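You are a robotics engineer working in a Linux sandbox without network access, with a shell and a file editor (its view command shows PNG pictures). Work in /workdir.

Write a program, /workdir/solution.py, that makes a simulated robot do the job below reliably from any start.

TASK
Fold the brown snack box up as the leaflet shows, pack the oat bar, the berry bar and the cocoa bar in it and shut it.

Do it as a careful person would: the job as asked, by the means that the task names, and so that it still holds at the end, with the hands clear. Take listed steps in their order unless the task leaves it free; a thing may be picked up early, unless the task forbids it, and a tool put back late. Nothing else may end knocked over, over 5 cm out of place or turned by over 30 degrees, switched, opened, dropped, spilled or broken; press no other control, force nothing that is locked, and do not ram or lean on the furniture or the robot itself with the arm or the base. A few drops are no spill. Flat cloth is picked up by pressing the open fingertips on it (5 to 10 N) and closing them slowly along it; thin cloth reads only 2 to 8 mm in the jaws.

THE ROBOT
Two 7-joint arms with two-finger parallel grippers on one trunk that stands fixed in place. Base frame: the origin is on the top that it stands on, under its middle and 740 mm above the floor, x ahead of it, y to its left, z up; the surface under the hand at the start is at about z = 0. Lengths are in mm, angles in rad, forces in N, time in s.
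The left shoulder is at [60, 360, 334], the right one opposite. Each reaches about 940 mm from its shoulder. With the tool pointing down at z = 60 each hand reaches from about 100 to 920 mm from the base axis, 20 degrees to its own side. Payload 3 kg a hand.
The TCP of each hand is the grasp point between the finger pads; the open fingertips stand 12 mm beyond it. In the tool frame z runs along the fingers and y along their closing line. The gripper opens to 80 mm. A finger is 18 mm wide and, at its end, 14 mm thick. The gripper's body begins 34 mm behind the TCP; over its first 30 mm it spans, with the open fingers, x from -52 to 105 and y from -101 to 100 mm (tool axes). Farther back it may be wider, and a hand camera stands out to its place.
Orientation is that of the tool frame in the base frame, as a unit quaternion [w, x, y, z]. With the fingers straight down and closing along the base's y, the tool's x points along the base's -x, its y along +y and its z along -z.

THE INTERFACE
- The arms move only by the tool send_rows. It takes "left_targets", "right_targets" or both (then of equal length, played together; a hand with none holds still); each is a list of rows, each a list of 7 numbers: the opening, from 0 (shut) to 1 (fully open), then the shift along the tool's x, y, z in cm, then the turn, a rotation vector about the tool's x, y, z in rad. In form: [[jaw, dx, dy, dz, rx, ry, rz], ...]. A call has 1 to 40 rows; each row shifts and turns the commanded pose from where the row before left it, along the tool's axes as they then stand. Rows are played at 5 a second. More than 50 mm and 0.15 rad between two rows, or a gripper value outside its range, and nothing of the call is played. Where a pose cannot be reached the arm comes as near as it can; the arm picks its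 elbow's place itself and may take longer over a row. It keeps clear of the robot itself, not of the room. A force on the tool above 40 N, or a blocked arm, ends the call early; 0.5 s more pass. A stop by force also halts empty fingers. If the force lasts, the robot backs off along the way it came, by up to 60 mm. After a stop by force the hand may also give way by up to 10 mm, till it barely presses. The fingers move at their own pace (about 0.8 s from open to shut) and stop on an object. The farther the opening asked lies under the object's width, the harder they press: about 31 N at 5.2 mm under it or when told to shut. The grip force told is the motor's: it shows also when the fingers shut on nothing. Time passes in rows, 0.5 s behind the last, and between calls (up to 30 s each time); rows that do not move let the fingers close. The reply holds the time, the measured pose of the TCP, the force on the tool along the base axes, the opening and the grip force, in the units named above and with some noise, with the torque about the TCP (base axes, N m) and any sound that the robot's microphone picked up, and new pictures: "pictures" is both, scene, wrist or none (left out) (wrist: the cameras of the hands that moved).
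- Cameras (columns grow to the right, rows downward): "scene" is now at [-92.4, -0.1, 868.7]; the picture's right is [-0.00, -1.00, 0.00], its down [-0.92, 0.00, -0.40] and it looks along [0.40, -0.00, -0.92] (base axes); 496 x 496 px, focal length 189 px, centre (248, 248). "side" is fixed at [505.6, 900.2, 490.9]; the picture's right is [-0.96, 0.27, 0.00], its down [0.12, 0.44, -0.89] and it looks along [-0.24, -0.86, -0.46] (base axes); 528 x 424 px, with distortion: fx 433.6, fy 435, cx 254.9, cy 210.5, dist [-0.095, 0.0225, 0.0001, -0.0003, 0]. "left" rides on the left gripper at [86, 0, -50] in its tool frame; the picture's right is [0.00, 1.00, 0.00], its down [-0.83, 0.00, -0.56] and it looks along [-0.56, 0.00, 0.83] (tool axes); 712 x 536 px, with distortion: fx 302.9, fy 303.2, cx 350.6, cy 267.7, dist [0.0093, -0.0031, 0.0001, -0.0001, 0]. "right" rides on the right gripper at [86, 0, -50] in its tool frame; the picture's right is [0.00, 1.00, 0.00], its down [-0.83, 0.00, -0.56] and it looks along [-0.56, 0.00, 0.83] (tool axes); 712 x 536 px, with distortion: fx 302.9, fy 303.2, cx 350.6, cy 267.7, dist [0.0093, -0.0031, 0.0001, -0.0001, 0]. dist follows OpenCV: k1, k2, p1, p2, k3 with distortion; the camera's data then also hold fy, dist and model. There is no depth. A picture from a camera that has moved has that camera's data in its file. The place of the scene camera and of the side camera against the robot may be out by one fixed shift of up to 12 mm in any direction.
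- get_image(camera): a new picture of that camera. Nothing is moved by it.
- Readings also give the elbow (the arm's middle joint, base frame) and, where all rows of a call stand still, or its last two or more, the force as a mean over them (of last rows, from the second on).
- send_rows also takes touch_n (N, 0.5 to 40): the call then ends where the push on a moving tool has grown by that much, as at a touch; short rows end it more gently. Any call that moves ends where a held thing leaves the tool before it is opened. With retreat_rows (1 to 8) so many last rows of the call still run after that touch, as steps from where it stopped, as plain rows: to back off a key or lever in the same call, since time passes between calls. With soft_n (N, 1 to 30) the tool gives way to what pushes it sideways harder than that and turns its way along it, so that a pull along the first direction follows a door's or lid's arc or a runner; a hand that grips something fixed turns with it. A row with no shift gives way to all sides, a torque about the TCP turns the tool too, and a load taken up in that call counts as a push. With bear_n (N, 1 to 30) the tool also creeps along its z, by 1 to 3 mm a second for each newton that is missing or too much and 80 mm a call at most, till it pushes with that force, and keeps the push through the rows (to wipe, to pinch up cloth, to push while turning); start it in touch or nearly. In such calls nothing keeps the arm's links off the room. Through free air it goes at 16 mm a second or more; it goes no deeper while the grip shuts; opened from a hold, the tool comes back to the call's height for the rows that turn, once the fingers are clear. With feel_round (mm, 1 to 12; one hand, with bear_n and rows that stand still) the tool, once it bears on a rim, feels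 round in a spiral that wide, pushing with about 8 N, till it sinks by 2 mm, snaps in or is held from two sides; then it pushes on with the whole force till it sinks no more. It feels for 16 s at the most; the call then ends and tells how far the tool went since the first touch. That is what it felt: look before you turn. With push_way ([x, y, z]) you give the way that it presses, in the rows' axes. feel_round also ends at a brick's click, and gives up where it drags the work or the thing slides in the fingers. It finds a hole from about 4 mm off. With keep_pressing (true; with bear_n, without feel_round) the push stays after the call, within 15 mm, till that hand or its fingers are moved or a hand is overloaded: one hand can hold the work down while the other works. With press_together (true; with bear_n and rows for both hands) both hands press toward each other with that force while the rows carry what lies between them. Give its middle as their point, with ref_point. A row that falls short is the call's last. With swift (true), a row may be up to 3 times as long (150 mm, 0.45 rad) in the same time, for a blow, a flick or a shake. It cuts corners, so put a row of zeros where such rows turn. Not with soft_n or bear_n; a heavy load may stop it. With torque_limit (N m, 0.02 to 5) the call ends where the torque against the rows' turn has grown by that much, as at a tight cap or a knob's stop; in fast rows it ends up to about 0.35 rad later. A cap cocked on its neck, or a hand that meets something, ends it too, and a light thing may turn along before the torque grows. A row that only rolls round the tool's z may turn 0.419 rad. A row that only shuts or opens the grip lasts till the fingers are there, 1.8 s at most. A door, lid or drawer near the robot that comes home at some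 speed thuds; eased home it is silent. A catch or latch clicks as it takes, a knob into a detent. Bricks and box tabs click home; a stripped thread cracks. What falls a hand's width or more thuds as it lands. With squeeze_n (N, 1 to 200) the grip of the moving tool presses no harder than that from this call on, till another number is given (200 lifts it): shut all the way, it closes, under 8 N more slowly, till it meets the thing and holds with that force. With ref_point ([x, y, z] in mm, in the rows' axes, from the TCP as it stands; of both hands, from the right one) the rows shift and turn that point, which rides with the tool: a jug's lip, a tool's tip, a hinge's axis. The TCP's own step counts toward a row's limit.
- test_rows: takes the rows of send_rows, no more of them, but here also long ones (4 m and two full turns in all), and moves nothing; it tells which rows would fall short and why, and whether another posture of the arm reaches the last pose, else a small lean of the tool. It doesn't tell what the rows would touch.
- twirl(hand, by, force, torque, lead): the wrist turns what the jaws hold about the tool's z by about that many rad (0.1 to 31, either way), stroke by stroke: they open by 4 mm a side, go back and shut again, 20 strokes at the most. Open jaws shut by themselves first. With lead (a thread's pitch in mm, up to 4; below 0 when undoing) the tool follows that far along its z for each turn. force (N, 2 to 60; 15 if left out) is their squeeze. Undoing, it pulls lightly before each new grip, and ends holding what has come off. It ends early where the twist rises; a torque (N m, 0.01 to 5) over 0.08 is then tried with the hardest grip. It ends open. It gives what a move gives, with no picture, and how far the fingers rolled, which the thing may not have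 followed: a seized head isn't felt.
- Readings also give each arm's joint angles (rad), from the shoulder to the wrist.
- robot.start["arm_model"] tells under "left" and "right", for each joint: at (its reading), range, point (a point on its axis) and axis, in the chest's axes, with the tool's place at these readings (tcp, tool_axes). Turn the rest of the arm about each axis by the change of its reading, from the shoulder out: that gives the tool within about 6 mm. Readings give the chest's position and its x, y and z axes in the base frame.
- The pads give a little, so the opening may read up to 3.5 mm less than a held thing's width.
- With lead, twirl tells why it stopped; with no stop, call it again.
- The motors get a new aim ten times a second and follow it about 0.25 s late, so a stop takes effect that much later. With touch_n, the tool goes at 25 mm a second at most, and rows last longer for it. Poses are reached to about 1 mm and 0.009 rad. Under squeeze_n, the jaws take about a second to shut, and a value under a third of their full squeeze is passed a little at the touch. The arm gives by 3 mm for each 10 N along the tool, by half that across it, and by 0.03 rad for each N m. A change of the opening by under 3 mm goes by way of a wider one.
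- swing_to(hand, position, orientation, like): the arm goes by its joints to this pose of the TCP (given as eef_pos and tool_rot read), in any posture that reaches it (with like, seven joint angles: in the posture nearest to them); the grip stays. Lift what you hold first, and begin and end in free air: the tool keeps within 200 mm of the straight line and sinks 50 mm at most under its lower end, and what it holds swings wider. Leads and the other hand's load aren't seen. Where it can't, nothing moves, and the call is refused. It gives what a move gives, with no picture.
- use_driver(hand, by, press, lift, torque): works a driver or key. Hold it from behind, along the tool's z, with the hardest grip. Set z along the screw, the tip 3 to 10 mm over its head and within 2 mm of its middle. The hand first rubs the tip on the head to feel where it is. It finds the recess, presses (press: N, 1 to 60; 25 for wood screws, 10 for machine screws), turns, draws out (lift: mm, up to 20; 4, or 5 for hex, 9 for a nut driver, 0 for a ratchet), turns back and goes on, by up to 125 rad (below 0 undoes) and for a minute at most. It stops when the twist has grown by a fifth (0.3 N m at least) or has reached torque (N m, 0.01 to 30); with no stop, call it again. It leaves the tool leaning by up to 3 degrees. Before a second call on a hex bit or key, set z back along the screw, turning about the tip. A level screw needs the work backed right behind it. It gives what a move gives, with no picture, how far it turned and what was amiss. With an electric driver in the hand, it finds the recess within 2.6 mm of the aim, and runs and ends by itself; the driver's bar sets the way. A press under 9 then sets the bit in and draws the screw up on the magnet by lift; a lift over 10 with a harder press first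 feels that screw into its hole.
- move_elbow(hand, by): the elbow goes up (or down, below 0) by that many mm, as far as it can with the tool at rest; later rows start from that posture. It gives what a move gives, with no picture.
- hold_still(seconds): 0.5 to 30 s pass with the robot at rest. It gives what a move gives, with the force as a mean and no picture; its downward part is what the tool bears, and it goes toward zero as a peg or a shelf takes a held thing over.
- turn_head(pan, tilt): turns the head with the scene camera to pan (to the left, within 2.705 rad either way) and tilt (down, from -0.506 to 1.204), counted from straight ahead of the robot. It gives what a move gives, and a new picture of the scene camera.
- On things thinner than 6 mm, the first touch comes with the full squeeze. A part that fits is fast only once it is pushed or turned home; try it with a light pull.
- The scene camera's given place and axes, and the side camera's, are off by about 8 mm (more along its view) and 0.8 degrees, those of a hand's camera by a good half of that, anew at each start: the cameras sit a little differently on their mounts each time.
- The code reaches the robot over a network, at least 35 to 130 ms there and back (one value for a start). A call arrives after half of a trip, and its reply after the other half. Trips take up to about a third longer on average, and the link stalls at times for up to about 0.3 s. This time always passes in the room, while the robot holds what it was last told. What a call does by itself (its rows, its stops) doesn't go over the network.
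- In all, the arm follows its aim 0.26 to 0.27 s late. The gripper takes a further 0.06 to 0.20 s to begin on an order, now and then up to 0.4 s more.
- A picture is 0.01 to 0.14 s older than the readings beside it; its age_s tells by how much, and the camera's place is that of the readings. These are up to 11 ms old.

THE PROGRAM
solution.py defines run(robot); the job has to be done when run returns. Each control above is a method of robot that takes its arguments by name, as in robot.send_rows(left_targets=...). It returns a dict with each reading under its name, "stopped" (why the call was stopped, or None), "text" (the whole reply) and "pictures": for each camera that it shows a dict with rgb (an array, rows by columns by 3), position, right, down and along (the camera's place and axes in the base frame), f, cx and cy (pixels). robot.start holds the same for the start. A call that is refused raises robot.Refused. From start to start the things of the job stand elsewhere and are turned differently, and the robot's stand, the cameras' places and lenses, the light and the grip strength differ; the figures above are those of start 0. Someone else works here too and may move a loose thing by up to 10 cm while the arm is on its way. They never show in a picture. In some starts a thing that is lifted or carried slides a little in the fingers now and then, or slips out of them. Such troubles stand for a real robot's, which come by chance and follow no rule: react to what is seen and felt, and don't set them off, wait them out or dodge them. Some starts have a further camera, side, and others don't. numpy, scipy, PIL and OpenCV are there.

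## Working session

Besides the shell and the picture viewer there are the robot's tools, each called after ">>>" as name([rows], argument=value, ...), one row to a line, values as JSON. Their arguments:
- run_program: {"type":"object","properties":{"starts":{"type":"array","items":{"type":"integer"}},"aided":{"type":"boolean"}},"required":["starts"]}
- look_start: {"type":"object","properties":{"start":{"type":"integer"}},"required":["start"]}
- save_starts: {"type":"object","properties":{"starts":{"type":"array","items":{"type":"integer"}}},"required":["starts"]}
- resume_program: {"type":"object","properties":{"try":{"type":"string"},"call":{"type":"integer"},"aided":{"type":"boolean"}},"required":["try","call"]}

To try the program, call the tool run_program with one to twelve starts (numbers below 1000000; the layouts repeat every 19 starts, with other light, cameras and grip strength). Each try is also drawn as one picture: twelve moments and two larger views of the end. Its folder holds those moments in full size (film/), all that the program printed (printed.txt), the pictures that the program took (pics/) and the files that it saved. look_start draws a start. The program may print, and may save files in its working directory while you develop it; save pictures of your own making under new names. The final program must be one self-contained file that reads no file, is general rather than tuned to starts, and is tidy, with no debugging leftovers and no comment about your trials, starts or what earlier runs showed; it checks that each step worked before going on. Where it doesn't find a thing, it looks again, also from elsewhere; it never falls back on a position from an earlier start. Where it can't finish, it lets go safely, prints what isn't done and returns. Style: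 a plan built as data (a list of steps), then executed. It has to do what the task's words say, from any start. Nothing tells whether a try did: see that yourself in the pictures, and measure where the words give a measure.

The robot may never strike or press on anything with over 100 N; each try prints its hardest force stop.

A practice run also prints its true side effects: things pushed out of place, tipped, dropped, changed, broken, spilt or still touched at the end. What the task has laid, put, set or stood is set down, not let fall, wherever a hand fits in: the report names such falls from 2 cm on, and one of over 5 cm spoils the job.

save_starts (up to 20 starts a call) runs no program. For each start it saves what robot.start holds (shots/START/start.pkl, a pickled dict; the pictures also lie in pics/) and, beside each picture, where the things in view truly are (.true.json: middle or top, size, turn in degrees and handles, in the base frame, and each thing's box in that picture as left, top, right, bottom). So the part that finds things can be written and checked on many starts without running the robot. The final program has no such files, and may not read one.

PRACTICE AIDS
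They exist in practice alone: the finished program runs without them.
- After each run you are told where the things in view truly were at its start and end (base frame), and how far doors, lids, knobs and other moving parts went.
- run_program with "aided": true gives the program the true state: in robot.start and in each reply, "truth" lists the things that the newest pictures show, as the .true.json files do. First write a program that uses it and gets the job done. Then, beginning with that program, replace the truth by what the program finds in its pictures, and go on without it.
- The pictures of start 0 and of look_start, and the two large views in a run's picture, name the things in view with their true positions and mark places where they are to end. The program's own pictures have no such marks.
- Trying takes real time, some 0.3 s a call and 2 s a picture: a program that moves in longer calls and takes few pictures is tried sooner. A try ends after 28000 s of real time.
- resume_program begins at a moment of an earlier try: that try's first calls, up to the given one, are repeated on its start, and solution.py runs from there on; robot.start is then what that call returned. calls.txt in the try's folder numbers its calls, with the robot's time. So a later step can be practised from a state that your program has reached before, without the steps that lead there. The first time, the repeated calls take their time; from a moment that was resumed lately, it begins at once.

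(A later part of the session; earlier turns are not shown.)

```bash
cd /workdir && ls && cat mkfinal.sh && cat job.py
```

```text
arms.py
bot.py
bt.py
col.py
cols.pkl
core.py
dbg.py
dev.py
dry.py
dryall.sh
e.py
e1.py
ev.py
ev2.py
eyes.py
eyes_old.py
job.py
job_aided.py
kin.py
lay.py
lay2.py
lg.sh
lib0.py
looks.py
lv.sh
mk.sh
mkdev.sh
mkfinal.sh
mont.py
mv.py
o0
o1
o19.py
off.pkl
old
ops.py
ov.py
ov2.py
p1.py
p2.py
p3.py
p4.py
panda.py
pics
raw.py
res.py
runs
s1.py
s10.py
s11.py
s12.py
s2.py
s3.py
s4.py
s5.py
s6.py
s7.py
s8.py
s9.py
scan.py
shots
solution.py
st.py
st2.py
start0
stn.py
sub.py
t.py
t1.py
t2.py
t3.py
t4.py
t5.py
t6.py
t7.py
t71.py
t8.py
tbar.py
tcal.py
tfork.py
tips.py
tleaf.py
tr.py
tri.py
ub.pkl
ub.py
ways.py
x_roll.txt
cat core.py arms.py ways.py eyes.py job.py > solution.py
python -c "import solution" && python -m pyflakes solution.py 2>/dev/null | head; wc -l solution.py; date


# ---------------------------------------------------------------- the job

ATTEMPTS = 8
LEAFLET_ASIDE = 512         # the leaflet stands this far out while the box is folded
WORK_AREA = [(0, -425), (425, -425), (425, 345), (0, 345)]
SURVEY = [(330, 440), (400, -450), (230, 0), (200, 520), (200, -520), (480, 250), (480, -250), (200, 250), (200, -250)]
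BAR_IGNORES = ('box', 'ahead')
PACKING = (316, 33, 0)      # where the box is packed and shut
OPEN_BOX = Box(PACKING, 0, {'side+': 90, 'side-': 90, 'back': 32, 'flap': 60, 'wing+': 92, 'wing-': 92})
IN_TRAY = {'oat': (-62, -62), 'berry': (0, -25), 'cocoa': (38, 38)}     # v where a bar is set down and where it ends


class Job:
    def __init__(self, robot):
        self.room = Room()
        self.arms = Arms(robot, self.room)
        self.eyes = Eyes(self.arms)
        self.places, self.leaflet_home, self.first_views, self.overview = {}, None, [], (None, [])

    @property
    def box(self):
        return self.room.box

    # ---- looking

    def view(self, targets, distance=300, hands=OTHER, azimuth=None):
        """A picture of one of the targets by a hand's camera, if one can get there."""
        def effort(way):
            (p, R), (q, S) = way.poses[0], self.arms.aim[way.hand]
            return norm(p - q) / 60 + (3 * norm(rotvec(R.T @ S)) if azimuth is None else abs(wrap(way.detail - azimuth)) / 3)

        ways = [way._replace(cost=way.cost + effort(way)) for target in targets for way in viewing_ways(target, distance, hands)]
        for _ in range(3):
            track = self.arms.choose(ways)
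            if track:
                self.arms.park(OTHER[track.way.hand])
                self.arms.rise(track.way.hand)
                self.arms.grip(track.way.hand, 1.0)
                if self.arms.try_swing(track.way.hand, track.Q[0], search=True):
                    return self.eyes.take(track.way.hand)
        return []

    def viewpoints(self):
        """Pictures of the table from ever other places."""
        for hand in OTHER:
            self.arms.park(hand)
        if self.overview[0] is not self.arms.reply:
            self.overview = (self.arms.reply, self.eyes.take('scene', *OTHER))
        yield self.overview[1]
        for target in SURVEY:
            yield self.view([vec(*target, 0)], 400) + self.eyes.take('scene')

    def search(self, what, find):
        for views in self.viewpoints():
            found = find(views)
            if found is not None:
                return found
        raise Trouble(f'the {what} is nowhere to be seen')

    def locate_bar(self, name):
        self.note(name, self.search(f'{name} bar', lambda views: self.eyes.find_thing(views, name)))

    def note(self, name, place):
        self.places[name], self.room.things[name] = place, block(place, SIZES[name])
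        if self.in_tray(place):
            del self.room.things[name]

    def in_tray(self, place):
        return self.box.angles['front'] > 60 and np.abs(self.box.local(vec(*place[:3]))).max() < 90

    def confirm(self, *hands, panels=(), within=8):
        """Makes sure that the box still lies where the hands have come to, and takes its exact place."""
        def stayed(within):
            return share > 0.85 and norm(box.xy - before.xy) < within and abs(box.yaw - before.yaw) < within / 2.5

        before, views = self.box, self.eyes.take(*hands)
        share, box = self.eyes.fit_box(views, before, panels)
        if not stayed(3.5):
            share, box = self.eyes.fit_box(views + self.eyes.take('scene'), before, panels)
        if share > 0.85:
            self.room.box = box
        if not stayed(within):
            raise Trouble('the box is not where it was')

    def recognise(self, views, panels=(), expected=None):
        return self.eyes.find_box(views, self.box, panels, expected) if views else None

    def inspect(self, panels=(), expected=None):
        """Looks at the box from above and measures those creases."""
        for azimuth, distance in ((None, 300), (90, 330), (180, 380)):
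            points = self.box.outline(panels or ['floor'])
            target = (points.min(0) + points.max(0) + self.box.at(0, 0, 0)) / 3 * (1, 1, 0) + 30 * Z
            views = self.view([target], distance, azimuth=azimuth) + self.eyes.take('scene')
            box = self.recognise(views, panels, expected)
            if box:
                self.room.box = box
                return
            self.right_tray(views)
        self.room.box = self.search('box', lambda views: self.recognise(views, panels, expected))

    def right_tray(self, views):
        """The open box can also rest on its lid; if it does, presses the tray down again."""
        standing = self.box
        tipped = 10 < standing.angles['back'] < 60 and self.eyes.find_box(views, lid_pressed(standing), ('floor',))
        if tipped and tipped.angles['floor'] > 10:
            self.room.box = tipped
            track = self.arms.choose(righting_ways(tipped), ('box',))
            try:
                if track:
                    hand = self.arms.begin(track)
                    self.arms.move(hand, track.way.poses[1], touch_n=12, may_stop=True)
                    self.arms.rise(hand, 160)
            finally:
                self.room.box = standing.moved(tipped.xy, tipped.yaw)

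    def find_things(self):
        for hand in OTHER:
            self.arms.rise(hand, 360)
        self.room.easel, self.first_views = self.search('leaflet', lambda views: (place := self.eyes.find_leaflet(views)) and (place, views))
        self.leaflet_home = self.room.easel
        self.find_blank()
        self.find_wall()

    def find_blank(self):
        seen = self.search('box', self.recognise)
        self.room.box = self.box.moved(seen.xy, seen.yaw)

    def find_wall(self):
        self.eyes.table_end = self.search("table's end", self.eyes.find_table)
        self.room.wall = self.eyes.table_end - 32

    def calibrate(self):
        """Views of the flat blank from several sides show how the cameras really sit."""
        self.find_blank()
        middles = [self.box.at(u, v, 0) for u, v in ((0, -70), (60, 20), (-60, 20), (60, -160), (-60, -160))]
        corners = [self.box.at(u, v, 0) for u in (95, -95) for v in (150, -145, -300)]
        views = []
        for hand, (targets, distance, azimuth) in product(OTHER, ((middles, 350, 0), (corners, 150, 90), (middles, 280, 180),
                                                                  (corners, 150, -90), (middles, 230, -90))):
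            views += self.view([p for p in targets if p[0] > 90], distance, [hand], azimuth)
        views += next(self.viewpoints())
        box = self.eyes.calibrate(views, self.box)
        if not box:
            raise Trouble('the pictures of the blank do not agree')
        self.room.box, self.leaflet_home = box, self.eyes.find_leaflet(self.first_views) or self.leaflet_home
        self.room.easel = self.search('leaflet', self.eyes.find_leaflet)
        self.find_wall()
        battery = self.eyes.find_thing(views[-3:], 'battery')
        if battery:
            self.note('battery', battery)

    # ---- making room

    def move_leaflet(self, home=None):
        """Sets the leaflet down at its home, or else straight out of the way."""
        arms = self.arms
        for attempt in range(3):
            self.room.easel = xy, yaw = self.search('leaflet', self.eyes.find_leaflet)
            goal = home or (vec(LEAFLET_ASIDE, xy[1]), 0)
            if norm(xy - goal[0]) < 12 + 6 * attempt and abs(yaw - goal[1]) < 3 + attempt:
                return
            track = arms.choose(leaflet_ways((xy, yaw), goal), ('easel', 'ahead'))
            if not track or attempt == 2:
                raise Trouble('the leaflet does not get to its place')
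            hand, side = arms.begin(track), track.way.detail
            seen = self.eyes.find_leaflet(self.eyes.take('scene', OTHER[hand]))
            if seen is None or norm((seen[0] - xy) * (1, 1 if home else 0.2)) < 20:
                if arms.move(hand, track.way.poses[1], touch_n=4, may_stop=True):
                    arms.move(hand, (*on_leaflet(xy, yaw, side), 0.3), step=6)
                    arms.grip(hand, 0.0)
                    arms.move(hand, on_leaflet(xy, yaw, side, lift=3), on_leaflet(*goal, side, lift=3),
                              on_leaflet(*goal, side), step=8, may_stop=True)
                    arms.grip(hand, 0.8)
                    arms.shift(hand, on_leaflet(*goal, side, before=12)[0] - on_leaflet(*goal, side)[0])
                arms.shift(hand, -70 * arms.aim[hand][1][:, 2], step=20)
            arms.rise(hand, 340)

    def put_leaflet_back(self):
        if self.leaflet_home:
            self.move_leaflet(self.leaflet_home)

    def make_way_for_leaflet(self):
        """Draws the box toward the robot till the leaflet's place is free."""
        for _ in range(3 * bool(self.leaflet_home)):
            (x, _), yaw = self.leaflet_home
            foot = x - 96.5 - 210 * abs(sin(yaw))
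            by = min(self.box.outline()[:, 0].max() + 15 - foot, self.box.xy[0] - 150)
            if by > 10 and self.box.angles['lid'] > 75:
                self.draw_back(by)
            elif by > 10:
                self.bring(self.box.moved(self.box.xy - (by, 0), self.box.yaw))

    def work_area(self):
        return cv2.convexHull(np.float32([*WORK_AREA, *self.box.outline()[:, :2]]))

    def clear_bar(self, name):
        for other in IN_TRAY:
            if other == name or other not in self.places:
                self.locate_bar(other)
        if reaches_into(self.places[name], self.work_area()):
            self.park_bar(name)
            self.locate_bar(name)
            if reaches_into(self.places[name], self.work_area()):
                raise Trouble(f'the {name} bar is still in the way')

    def surroundings(self, name, box):
        """What a bar and the hand on it keep clear of; the folded box counts for a bar that lies outside it."""
        things = {other: block for other, block in self.room.things.items() if other != name}
        if box.angles['back'] > 10 and not self.in_tray(self.places[name]):
            things.update(lid=box.hull(('lid', 'flap', 'wing+', 'wing-')), tray=box.hull(('floor', 'side+', 'side-')))
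        return things

    def clearance(self, name, places):
        outlines, things = np.array([footprint(place) for place in places]) + CARD * Z, self.surroundings(name, self.box)
        gaps = np.minimum(block_gap(outlines, 0, things.values()), easel_gap(outlines, 0, *self.room.easel))
        return np.where(self.eyes.on_table(outlines).all(1), gaps, -99)

    def picks(self, name, leans, lift, places=None, box=None):
        """Tracks to pick a bar up where it lies, or at one of the places."""
        self.room.things.pop(name, None)
        things, self.room.things = self.room.things, self.surroundings(name, box or self.box)
        tracks = self.arms.options(bar_ways([(self.places[name], 0)] if places is None else places, leans, OTHER, lift), BAR_IGNORES)
        self.room.things = things
        return tracks

    def park_bar(self, name):
        """Lays a bar on bare table beside the work, where a hand gets at it easily; else hands it over on the blank."""
        place, area = self.places[name], self.work_area()
        picks = self.picks(name, (0, 18, -18, 36, -30), 45)
        if not picks:
            return self.drag_bar(name)
        spots = [Place(x, self.eyes.table_end + y, 0, yaw)
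                 for x, y, yaw in product(range(190, 570, 30), range(130, TABLE_WIDTH - 50, 30), (0, 90))]
        spots = [(spot, norm(vec(*spot[:2]) - place[:2]) / 25 + max(0, 80 - gap) / 4)
                 for spot, gap in zip(spots, self.clearance(name, spots)) if gap > 35 and not reaches_into(spot, area, 15)
                 and (spot.x < 500 or abs(spot.y - self.room.easel[0][1]) > 420)]
        patches, bare = np.array([footprint(spot, 150, 96) for spot, _ in spots]), False
        for views in self.viewpoints():
            bare = bare | self.eyes.bare(views, patches)
            free = [spot for spot, share in zip(spots, bare.mean(1)) if share > 0.97]
            handy = {t.way.detail[0]._replace(yaw=t.way.detail[0].yaw % 180): t.way.cost
                     for t in self.picks(name, (0,), 65, free, OPEN_BOX) if t.room > 12}
            if self.move_bar(name, picks, list(handy.items()), 45):
                return
        middle = [(Place(x, 0, 0, yaw), 0) for x, yaw in product((280, 340), (0, 90))]
        if self.box.angles['side+'] > 10 or not self.move_bar(name, picks, middle, 45):
            raise Trouble(f'no free place for the {name} bar')

    def drag_bar(self, name):
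        """Draws a bar over the table to where a hand can get astride it."""
        place, ends = self.places[name], []
        for length, direction in product((45, 80), range(0, 360, 30)):
            way = [Place(*vec(*place[:3]) + part * length * heading(direction), place.yaw) for part in np.linspace(0, 1, 6)]
            gaps = self.clearance(name, way)
            if gaps[1:].min() > min(gaps[0] - 1, 5) and gaps[-1] > 12:
                ends.append((way[-1], length / 10 + max(0, 45 - gaps[-1]) / 3))
        for end in dict.fromkeys(pick.way.detail[0][:3] for pick in self.picks(name, (0, 18, -18), 45, ends)):
            track = self.arms.choose(dragging_ways(place, vec(*end) - place[:3]), BAR_IGNORES)
            if track:
                hand = self.arms.begin(track)
                by = vec(*self.confirm_bar(hand, name, place)[:3]) - place[:3]
                return self.drag(hand, *[(p + by, R) for p, R in track.way.poses[1:]], 5)
        raise Trouble(f'the {name} bar is out of reach')

    def confirm_bar(self, hand, name, place):
        views = self.eyes.take(hand)
        seen = self.eyes.find_thing(views, name) or self.eyes.fit_thing(views, name, [(place.x, place.y, place.yaw)], 35)
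        if seen is None or norm(vec(*seen[:2]) - place[:2]) > 30 or abs(wrap(seen.yaw - place.yaw, 180)) > 20:
            raise Trouble(f'the {name} bar is not where it was')
        return seen._replace(yaw=place.yaw + wrap(seen.yaw - place.yaw, 180))

    def move_bar(self, name, picks, goals, lift, follow=lambda hand, goal: goal):
< truncated lines 366-499 >
....begin_pair(*ways, **options)
        u, v, azimuth, lean = holder.detail
        self.hold(holder.hand, tips_at(self.box, vec(u, v, CARD), down(azimuth, lean)), force)
        return worker.hand, worker.detail

    def catch(self, hand, lifter, push):
        """Rubs a panel's edge up off the table; the first pass only loosens the crease."""
        arms, length, met, loose = self.arms, lifter.edge.length, None, False
        for _ in range(6):
            arms.move(hand, lifter.pose(length + 6, 12), lifter.pose(length + 4, 5))
            arms.move(hand, still=7, bear_n=3)
            arms.move(hand, still=8, bear_n=push, push=lifter.inward)
            met = met or lifter.place(*arms.pose(hand))[0]
            rise = np.linspace(0, 0.55 * length, 8) if loose else np.linspace(0, 12 + length / 4, 7)
            outs = np.sqrt(length ** 2 - (rise + loose * length / 8) ** 2)
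            p, R = arms.aim[hand]
            arms.move(hand, *[(p + lifter.inward * (outs[0] - out) + Z * z, R) for out, z in zip(outs[1:], rise[1:])],
                      bear_n=push, push=lifter.inward)
            held = -arms.force(hand) @ lifter.inward > 2
            if held and loose:
                return met
            loose = loose or held
            arms.move(hand, lifter.pose(length + 8, lifter.place(*arms.pose(hand))[1] + 4))
        raise Trouble('the edge slips off the finger')

    def fold_over(self, hand, name, detail, top, seconds):
        """Bends a panel well past where it is to stay, since it springs back."""
        arms, edge, angle = self.arms, EDGES[name], self.box.angles[name]
        lifter, length = Lifter(self.box, edge, *detail), edge.length
        if angle > 35:
            arms.move(hand, lifter.pose(length + 6, length * sin(min(angle, 50)) - 12))
        else:
            met = self.catch(hand, lifter, 17)
            if angle < 5:
                lifter.edge = edge._replace(crease=edge.crease + np.clip(met + 2 - length, -4, 4))
        self.press(OTHER[hand], 14)
        path = [lifter.folding(a) for a in (58, 65, 75, *np.linspace(90, top, 2 + int(top - 90) // 12))]
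        arms.move(hand, *path, step=8)
        arms.wait(seconds)
        arms.move(hand, *path[::-1], lifter.pose(length * cos(50) + 5, length - 8), step=10)
        arms.move(hand, lifter.pose(length * cos(50) + 10, length + 45))

    def fold_side(self, name):
        hand, detail = self.hold_for(*side_ways(self.box, name))
        self.fold_over(hand, name, detail, 142, 10)

    def fold_ear(self, name):
        start = self.box.angles[name] - 20
        hand, detail = self.hold_for(*ear_ways(self.box, name, start, 160), force=14)
        path = [peg(self.box, name, a, *detail) for a in np.linspace(start, 160, 13)]
        self.arms.move(hand, peg(self.box, name, start, *detail, 70), path[0], step=25)
        self.arms.move(hand, *path[1:], step=7)
        self.arms.wait(1)
        self.arms.move(hand, *path[:4:-2])
        self.arms.rise(hand)

    def raise_front(self):
        """Bends the front wall up and its upper creases over."""
        arms = self.arms
        hand, detail = self.hold_for(*front_ways(self.box), ignore=('box',))
        lifter, length = Lifter(self.box, EDGES['front'], *detail), EDGES['front'].length
        self.catch(hand, lifter, 12)
        arms.move(hand, *[lifter.pose(length * cos(a), length * sin(a) - 14) for a in (55, 68, 80, 88)], step=10)
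        over = [lifter.pose(*inner_wall(80, top, top / 5, 35)) for top in (30, 42, 54, 66, 78)]
        arms.move(hand, *over, step=8)
        arms.wait(2)
        arms.move(hand, *over[3:0:-1], lifter.pose(10, 85), lifter.pose(35, 85), lifter.pose(45, 115), step=15)

    def roll_over(self):
        """One finger rolls the inner wall in, the other backs the front wall; sliding down both, they set the tabs."""
        arms = self.arms
        hand, (u, azimuth) = self.hold_for(*fork_ways(self.box), force=18, panels=FRONT)

        def go(*points, **options):
            arms.move(hand, *[fork(self.box, u, azimuth, *point) for point in points], **{'step': 8, **options})

        def lean(outward, upward):
            missing = (arms.force(hand) @ self.box.R + (0, outward, upward)) * (0, 1, 1)
            arms.shift(hand, self.box.R @ missing * 0.35, still=3, may_stop=True)

        path = front_path(self.box)
        if self.box.angles['front'] > 70:
            go((-30, 28, 80), (-30, 28, 52), (-26, 12, 38), (-23, 5, 38), step=20)
        elif limp(self.box):
            go(path[0], step=40)
            go(*path[1:], (-23, 5, 38))
        else:
            go(path[0], step=40)
            go(*path[1:])
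            go((-25, 33, 52), step=40, still=1)
            go((-24, 33, 39), *[(-23, outer, 38) for outer in (26, 19, 12, 5)], still=1)
        go((-26, 2, 28), (-30, 2, 18), (-30, 2, 11))
        for inside, z in ((-23, 11), (-16, 12), (-9, 13.5)):
            go((inside, 2, z), still=2, may_stop=True)
            self.press(OTHER[hand], 18)
        go((-3, -3, 14), step=40, still=4, may_stop=True)
        for _ in range(6):
            if arms.width(hand) > 10.5:
                self.press(OTHER[hand], 22)
                lean(10, 2)
        lean(1, 0)
        if arms.width(hand) < 12:
            for jaw, rows in ((0.0, 14), (0.2, 10)):
                arms.grip(hand, jaw, squeeze_n=6, may_stop=True)
                arms.move(hand, still=rows, bear_n=24, may_stop=True)
        arms.grip(hand, 0.4, squeeze_n=200, may_stop=True)

    def raise_back(self):
        """Tips the tray over its back crease, while the lid lies on the table."""
        arms, way = self.arms, self.reach_box(tipping_ways(self.box), within=8)
        hand, path = way.hand, [tipping(self.box, *way.detail, a) for a in np.linspace(0, 90, 16)]
        arms.move(hand, path[0])
        arms.grip(hand, 0.0)
        arms.move(hand, *path[1:])
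        arms.wait(10)
        arms.move(hand, *path[-2:0:-1])
        arms.move(hand, path[0], touch_n=6, may_stop=True)
        arms.grip(hand, 0.5)

    def fold_on_lid(self, name, top, seconds):
        arms, standing = self.arms, self.box
        worker, holder = self.plan_pair(*lid_part_ways(standing, name), ignore=('box',), then=lid_pressed(standing))
        arms.park(worker.way.hand)
        other = arms.begin(holder)
        self.confirm(other, within=10)
        arms.move(other, *holder.way.poses[1:-1], step=20)
        self.hold(other, holder.way.poses[-1])
        self.room.box = lid_pressed(self.box)
        try:
            hand = arms.begin(worker)
            self.confirm(*OTHER, within=15)
            self.fold_over(hand, name, worker.way.detail, top, seconds)
            arms.park(hand)
            arms.release(other)
            arms.move(other, *holder.way.poses[-2::-1], step=20)
        finally:
            self.room.box = self.box.folded({part: standing.angles[part] for part in ('floor', 'back', 'lid')})

    # ---- packing and shutting

    def misplaced(self, name):
        corners = self.box.local(footprint(self.places[name]))
        return np.abs(corners[:, 0]).max() > 76 or not -92 < corners[:, 1].min() < corners[:, 1].max() < IN_TRAY[name][1] + 27

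    def pack(self, name):
        def follow_box(hand, goal):
            before = self.box
            self.room.box = self.recognise(self.eyes.take(hand, 'scene')) or before
            return Place(*self.box.at(0, first, CARD), goal.yaw + self.box.yaw - before.yaw)

        arms, (first, last) = self.arms, IN_TRAY[name]
        self.locate_bar(name)
        if self.misplaced(name):
            goals = [(Place(*self.box.at(0, first, CARD), self.box.yaw), 0)]
            behind_lid = self.box.local(vec(*self.places[name][:3]))[1] < -90
            lift = self.box.outline()[:, 2].max() + 15 if behind_lid else 65
            hand = self.move_bar(name, self.picks(name, (0,), lift), goals, lift, follow_box)
            if not hand:
                self.park_bar(name)
                raise Trouble(f'the {name} bar is hard to reach')
            if last != first:
                R = arms.aim[hand][1]
                arms.grip(hand, 0.0)
                arms.move(hand, *[(self.box.at(0, first + 44, z), R) for z in (85, 45)])
                arms.move(hand, (self.box.at(0, first + 44, 24), R), touch_n=4)
                arms.move(hand, (self.box.at(0, last + 32, 24), R), step=5)
                arms.move(hand, *[(self.box.at(0, last + 38, z), R) for z in (24, 85)])
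        views = self.view([self.box.at(0, 0, 20)])
        self.room.box = self.recognise(views) or self.box
        place = self.eyes.find_thing(views, name) if views else None
        if place is not None:
            self.note(name, place)
        if place is None or self.misplaced(name):
            raise Trouble(f'the {name} bar does not lie in its place in the box')

    def shut(self):
        """The right hand swings the lid over, the left one stops the box and tucks the flap in."""
        arms, path = self.arms, lid_path(self.box)
        pusher_way, tucker_way = self.begin_pair(*shutting_ways(self.box))
        u = tucker_way.detail

        def push(*path, step):
            arms.move('right', *[pusher(self.box, *pusher_way.detail, *at) for at in path], step=step)

        arms.move('left', tucker(self.box, u, 125, 45, 30), tucker(self.box, u, 93.5, 40, 30), step=20)
        push(path[1], step=40)
        push(*path[2:], step=12)
        arms.move('left', tucker(self.box, u, 140, 45, 30), tucker(self.box, u, 140, 125))
        push([149], [155], step=6)
        standing, self.room.box = self.box, self.box.folded({'back': 90, 'lid': 62})
        try:
            self.confirm(*OTHER, panels=('lid', 'flap'), within=20)
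        finally:
            self.room.box = self.box.folded({part: standing.angles[part] for part in SHUT})
        flap = self.box.angles['flap']
        push([156], step=3)
        arms.move('left', on_flap(self.box, u, 156, flap, 25, 50), on_flap(self.box, u, 156, flap, 10))
        arms.move('left', *[on_flap(self.box, u, 156, a) for a in np.linspace(flap, 104, 7)], step=5)
        for total in (159, 162, 165, 168):
            push([total], step=3)
            arms.move('left', on_flap(self.box, u, total, 105), step=5)
        push([171], step=3)
        arms.shift('left', self.box.R @ vec(0, 15, 6), step=8)
        push([175], [180], step=3)
        arms.rise('left', 120)
        arms.wait(2)
        arms.shift('right', self.box.R @ vec(0, -30, 110))

    # ---- carrying the plan out

    def let_go(self):
        arms = self.arms
        if self.room.carrier:
            if arms.width(self.room.carrier) > 12:
                arms.shift(self.room.carrier, Z * (15 - arms.aim[self.room.carrier][0][2]), touch_n=3, may_stop=True)
            self.set_down(self.room.carrier)
        for hand in sorted(OTHER, key=lambda hand: hand in arms.engaged):
            if arms.jaw[hand] == 0 and arms.width(hand) > 1:
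                arms.grip(hand, 0.5, may_stop=True)
            arms.rise(hand)

    def holds(self, step):
        """Whether the creases stand within the step's ranges, and its tabs have been heard to click."""
        if self.arms.clicks < 2 * bool(step.latched):
            self.inspect((*step.result, *step.latched))
            return False
        expected = {name: (low + high) / 2 for name, (low, high) in step.result.items()}
        self.inspect(tuple(expected), {**expected, **step.latched})
        return all(low <= self.box.angles[name] <= high for name, (low, high) in step.result.items())

    def carry_out(self, step):
        """Tries a step till it has worked; returns why not if it does not."""
        self.room.failed.clear()
        for _ in range(ATTEMPTS):
            reason = None
            try:
                if step.station:
                    self.bring(self.box.moved(step.station[:2], step.station[2]))
                step.action(self, *step.arguments)
            except (Trouble, self.arms.robot.Refused) as trouble:
                reason = str(trouble)
            try:
                self.let_go()
                if step.result:
                    reason = None if self.holds(step) else reason or 'the card does not stay folded'
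                elif reason and step.station:
                    self.inspect()
            except (Trouble, self.arms.robot.Refused) as trouble:
                reason = str(trouble)
            if not reason:
                return None
        return reason

    def withdraw(self):
        for hand in OTHER:
            self.arms.park(hand)


# words, action and its arguments, where the box lies for it (x, y, yaw), the range for each crease afterwards,
# the creases that the two tabs then hold
Step = namedtuple('Step', 'words action arguments station result latched', defaults=((), None, None, {}))
SHUT = {'back': (80, 98), 'lid': (84, 100)}

PLAN = [
    Step('find the box and the leaflet', Job.find_things),
    Step('set the leaflet aside', Job.move_leaflet),
    Step('calibrate the cameras', Job.calibrate),
    *[Step(f'take the {name} bar out of the way', Job.clear_bar, (name,)) for name in IN_TRAY],
    Step('fold the first side wall up', Job.fold_side, ('side+',), (212, -40, -12), {'side+': (72, 96)}),
    Step('fold the second side wall up', Job.fold_side, ('side-',), (212, -30, -90), {'side-': (72, 96)}),
    *[Step('fold an ear in', Job.fold_ear, (name,), station, {name: (74, 118)})
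      for name, station in (('front ear-', (212, -30, -90)), ('front ear+', (212, -30, -90)),
                            ('back ear+', (255, -40, 0)), ('back ear-', (255, -40, 0)))],
    Step('fold the front wall up', Job.raise_front, (), (285, -60, 0), {'front': (26, 75), 'top': (8, 65), 'inner': (-12, 32)}),
    Step('roll the front wall over till its tabs click', Job.roll_over, (), (285, -60, 0),
         {'front': (78, 100)}, {'top': 87, 'inner': 92}),
    Step('fold the back wall up', Job.raise_back, (), (292, 20, 0), {'back': (24, 50)}),
    Step('fold the flap', Job.fold_on_lid, ('flap', 108, 2), (285, 238, 0), {'flap': (42, 80)}),
    Step('fold the first wing', Job.fold_on_lid, ('wing+', 160, 10), (225, 190, 0), {'wing+': (85, 105)}),
    Step('fold the second wing', Job.fold_on_lid, ('wing-', 160, 10), (300, 232, 0), {'wing-': (85, 105)}),
    *[Step(f'pack the {name} bar', Job.pack, (name,), PACKING) for name in IN_TRAY],
    Step('shut the lid', Job.shut, (), PACKING, SHUT)]

TIDYING = [
    Step("move the box out of the leaflet's place", Job.make_way_for_leaflet),
    Step('put the leaflet back', Job.put_leaflet_back),
    Step('take the hands away', Job.withdraw)]


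def run(robot):
    job = Job(robot)
    for steps in (PLAN, TIDYING):
        for k, step in enumerate(steps):
            reason = job.carry_out(step)
            if reason:
                print(f'Could not {step.words}: {reason}. Not done:', '; '.join(later.words for later in steps[k:]))
                break
```

```bash
cd /workdir && sed -n 255,400p job.py
```

```text
            way = [Place(*vec(*place[:3]) + part * length * heading(direction), place.yaw) for part in np.linspace(0, 1, 6)]
            gaps = self.clearance(name, way)
            if gaps[1:].min() > min(gaps[0] - 1, 5) and gaps[-1] > 12:
                ends.append((way[-1], length / 10 + max(0, 45 - gaps[-1]) / 3))
        for end in dict.fromkeys(pick.way.detail[0][:3] for pick in self.picks(name, (0, 18, -18), 45, ends)):
            track = self.arms.choose(dragging_ways(place, vec(*end) - place[:3]), BAR_IGNORES)
            if track:
                hand = self.arms.begin(track)
                by = vec(*self.confirm_bar(hand, name, place)[:3]) - place[:3]
                return self.drag(hand, *[(p + by, R) for p, R in track.way.poses[1:]], 5)
        raise Trouble(f'the {name} bar is out of reach')

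    def confirm_bar(self, hand, name, place):
        views = self.eyes.take(hand)
        seen = self.eyes.find_thing(views, name) or self.eyes.fit_thing(views, name, [(place.x, place.y, place.yaw)], 35)
        if seen is None or norm(vec(*seen[:2]) - place[:2]) > 30 or abs(wrap(seen.yaw - place.yaw, 180)) > 20:
            raise Trouble(f'the {name} bar is not where it was')
        return seen._replace(yaw=place.yaw + wrap(seen.yaw - place.yaw, 180))

    def move_bar(self, name, picks, goals, lift, follow=lambda hand, goal: goal):
        """Picks a bar up and sets it down at one of the goals; returns the hand, or None if none can."""
        arms = self.arms
        puts = {(hand, lean): arms.options(bar_ways(goals, (lean,), (hand,), lift), BAR_IGNORES)[:40]
                for hand, lean in {(pick.way.hand, pick.way.detail[1]) for pick in picks}}
        pairs = [(merit(min(pick.room, put.room), pick.cost + put.cost + 4 * norm(put.Q[-1] - pick.Q[-1])), pick, put)
                 for pick in picks for put in puts[pick.way.hand, pick.way.detail[1]]]
        if not pairs:
            return None
        _, pick, put = max(pairs, key=lambda pair: pair[0])
        hand, (start, lean) = pick.way.hand, pick.way.detail
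        arms.park(OTHER[hand])
        arms.begin(pick)
        start, goal = self.confirm_bar(hand, name, start), put.way.detail[0]
        arms.move(hand, on_bar(start, lean, 40))
        arms.move(hand, on_bar(start, lean), touch_n=4, may_stop=True)
        arms.grip(hand, 0.0, squeeze_n=16)
        self.room.carrier = hand
        self.check_held(hand, name)
        arms.move(hand, on_bar(start, lean, lift), step=20)
        self.check_held(hand, name)
        arms.glide(hand, put.Q[-1])
        goal = follow(hand, goal)
        self.check_held(hand, name)
        arms.move(hand, on_bar(goal, lean, lift), on_bar(goal, lean, 24), step=20)
        arms.move(hand, on_bar(goal, lean, -1), touch_n=3, may_stop=True)
        self.set_down(hand)
        self.note(name, goal)
        return hand

    def check_held(self, hand, name):
        if self.arms.width(hand) < 12:
            raise Trouble(f'the {name} bar is not in the fingers')

    def set_down(self, hand):
        self.room.carrier = None
        self.arms.grip(hand, min(1.0, (max(self.arms.width(hand), 34) + 12) / 80), squeeze_n=200)
        self.arms.rise(hand)

    def bring(self, goal):
        """Takes the box to where both hands can work on it; with a wall to grip, that goes exactly."""
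        walled, battery = self.box.angles['side+'] > 65, self.places.get('battery')
        while battery and block_gap(footprint(battery, *BATTERY[:2]) + CARD * Z, 0, goal.blocks()) < 10:
            goal = goal.moved(goal.xy - (5, 0), goal.yaw)
        for _ in range(10):
            if norm(goal.xy - self.box.xy) < 9 and abs(goal.yaw - self.box.yaw) < (2.5 if walled else 24):
                return
            (self.carry if walled else self.slide)(goal)
        raise Trouble('the box does not get to its place')

    def reach_box(self, ways, ignore=(), within=15):
        """Has a hand ready for the best of these ways, which it returns."""
        track = self.arms.choose(ways, ignore)
        if not track:
            raise Trouble('no hand gets at the box')
        self.confirm(self.arms.begin(track), within=within)
        return track.way

    def drag(self, hand, start, end, force):
        """Presses the fingertips on a thing and slides it over the table."""
        arms = self.arms
        arms.move(hand, (start[0] + 5 * Z, start[1]))
        arms.move(hand, still=10, bear_n=force, push=-Z)
        arms.shift(hand, end[0] - start[0], step=4, bear_n=force, push=-Z, may_stop=True)
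        arms.rise(hand, start[0][2] + 70)

    def slide(self, goal):
        way = self.reach_box(sliding_ways(self.box, goal), within=8)
        self.drag(way.hand, *way.poses[1:3], 10)
        self.room.box = way.detail
        self.inspect()

    def carry(self, goal):
        arms = self.arms
        way = self.reach_box([way._replace(cost=way.cost + 40 * (parts - 1), detail=(*way.detail, parts))
                              for parts in (1, 2, 4) for way in carrying_ways(self.box, stops(self.box, goal, parts)[1])])
        hand, (*grip, parts) = way.hand, way.detail
        end = stops(self.box, goal, parts)[1]
        count = math.ceil(max(norm(end.xy - self.box.xy) / 15, abs(end.yaw - self.box.yaw) / 4, 1))
        path = [on_wall(stop, *grip) for stop in stops(self.box, end, count)]
        arms.move(hand, path[0])
        arms.grip(hand, 0.0)
        arms.move(hand, *path[1:], may_stop=True)
        self.room.box = end
        arms.grip(hand, 0.5)
        arms.rise(hand)
        self.confirm(hand, within=30)

    def draw_back(self, by):
        arms, track = self.arms, self.arms.choose(hooking_ways(self.box, by), ('easel', 'box'))
        if not track:
            raise Trouble('no hand gets behind the box')
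        hand = arms.begin(track)
        if arms.move(hand, track.way.poses[1], touch_n=5, may_stop=True):
            arms.move(hand, track.way.poses[2], step=8)
            arms.shift(hand, 6 * X)
            self.room.box = self.box.moved(self.box.at(-by, 0, 0), self.box.yaw)
        arms.rise(hand, 120)
        self.inspect()

    # ---- folding

    def plan_pair(self, workers, holders, extra=lambda worker, holder: 0, ignore=(), then=None):
        holders, box = self.room.tracks(holders, ignore), self.box
        self.room.box = then or box
        workers, self.room.box = self.room.tracks(workers), box
        worker, holder, room = best_pair(workers, holders, extra)
        if room < LEAST_ROOM:
            raise Trouble('there is no room for both hands')
        return worker, holder

    def begin_pair(self, *ways, ignore=(), panels=()):
        worker, holder = self.plan_pair(*ways, ignore=ignore)
        self.arms.engaged.add(self.arms.begin(worker))
        self.arms.begin(holder)
        self.arms.engaged.clear()
        self.confirm(*OTHER, panels=panels)
        return worker.way, holder.way

    def hold(self, hand, pose, force=25):
        """Presses the card on the table till this hand moves again."""
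        self.arms.move(hand, (pose[0] + Z * (6 + 9 * abs(pose[1][2, 0])), pose[1]), step=25)
        self.arms.move(hand, still=8, bear_n=7, push=-Z)
        self.press(hand, force)
        self.arms.engaged.add(hand)

    def press(self, hand, force):
```

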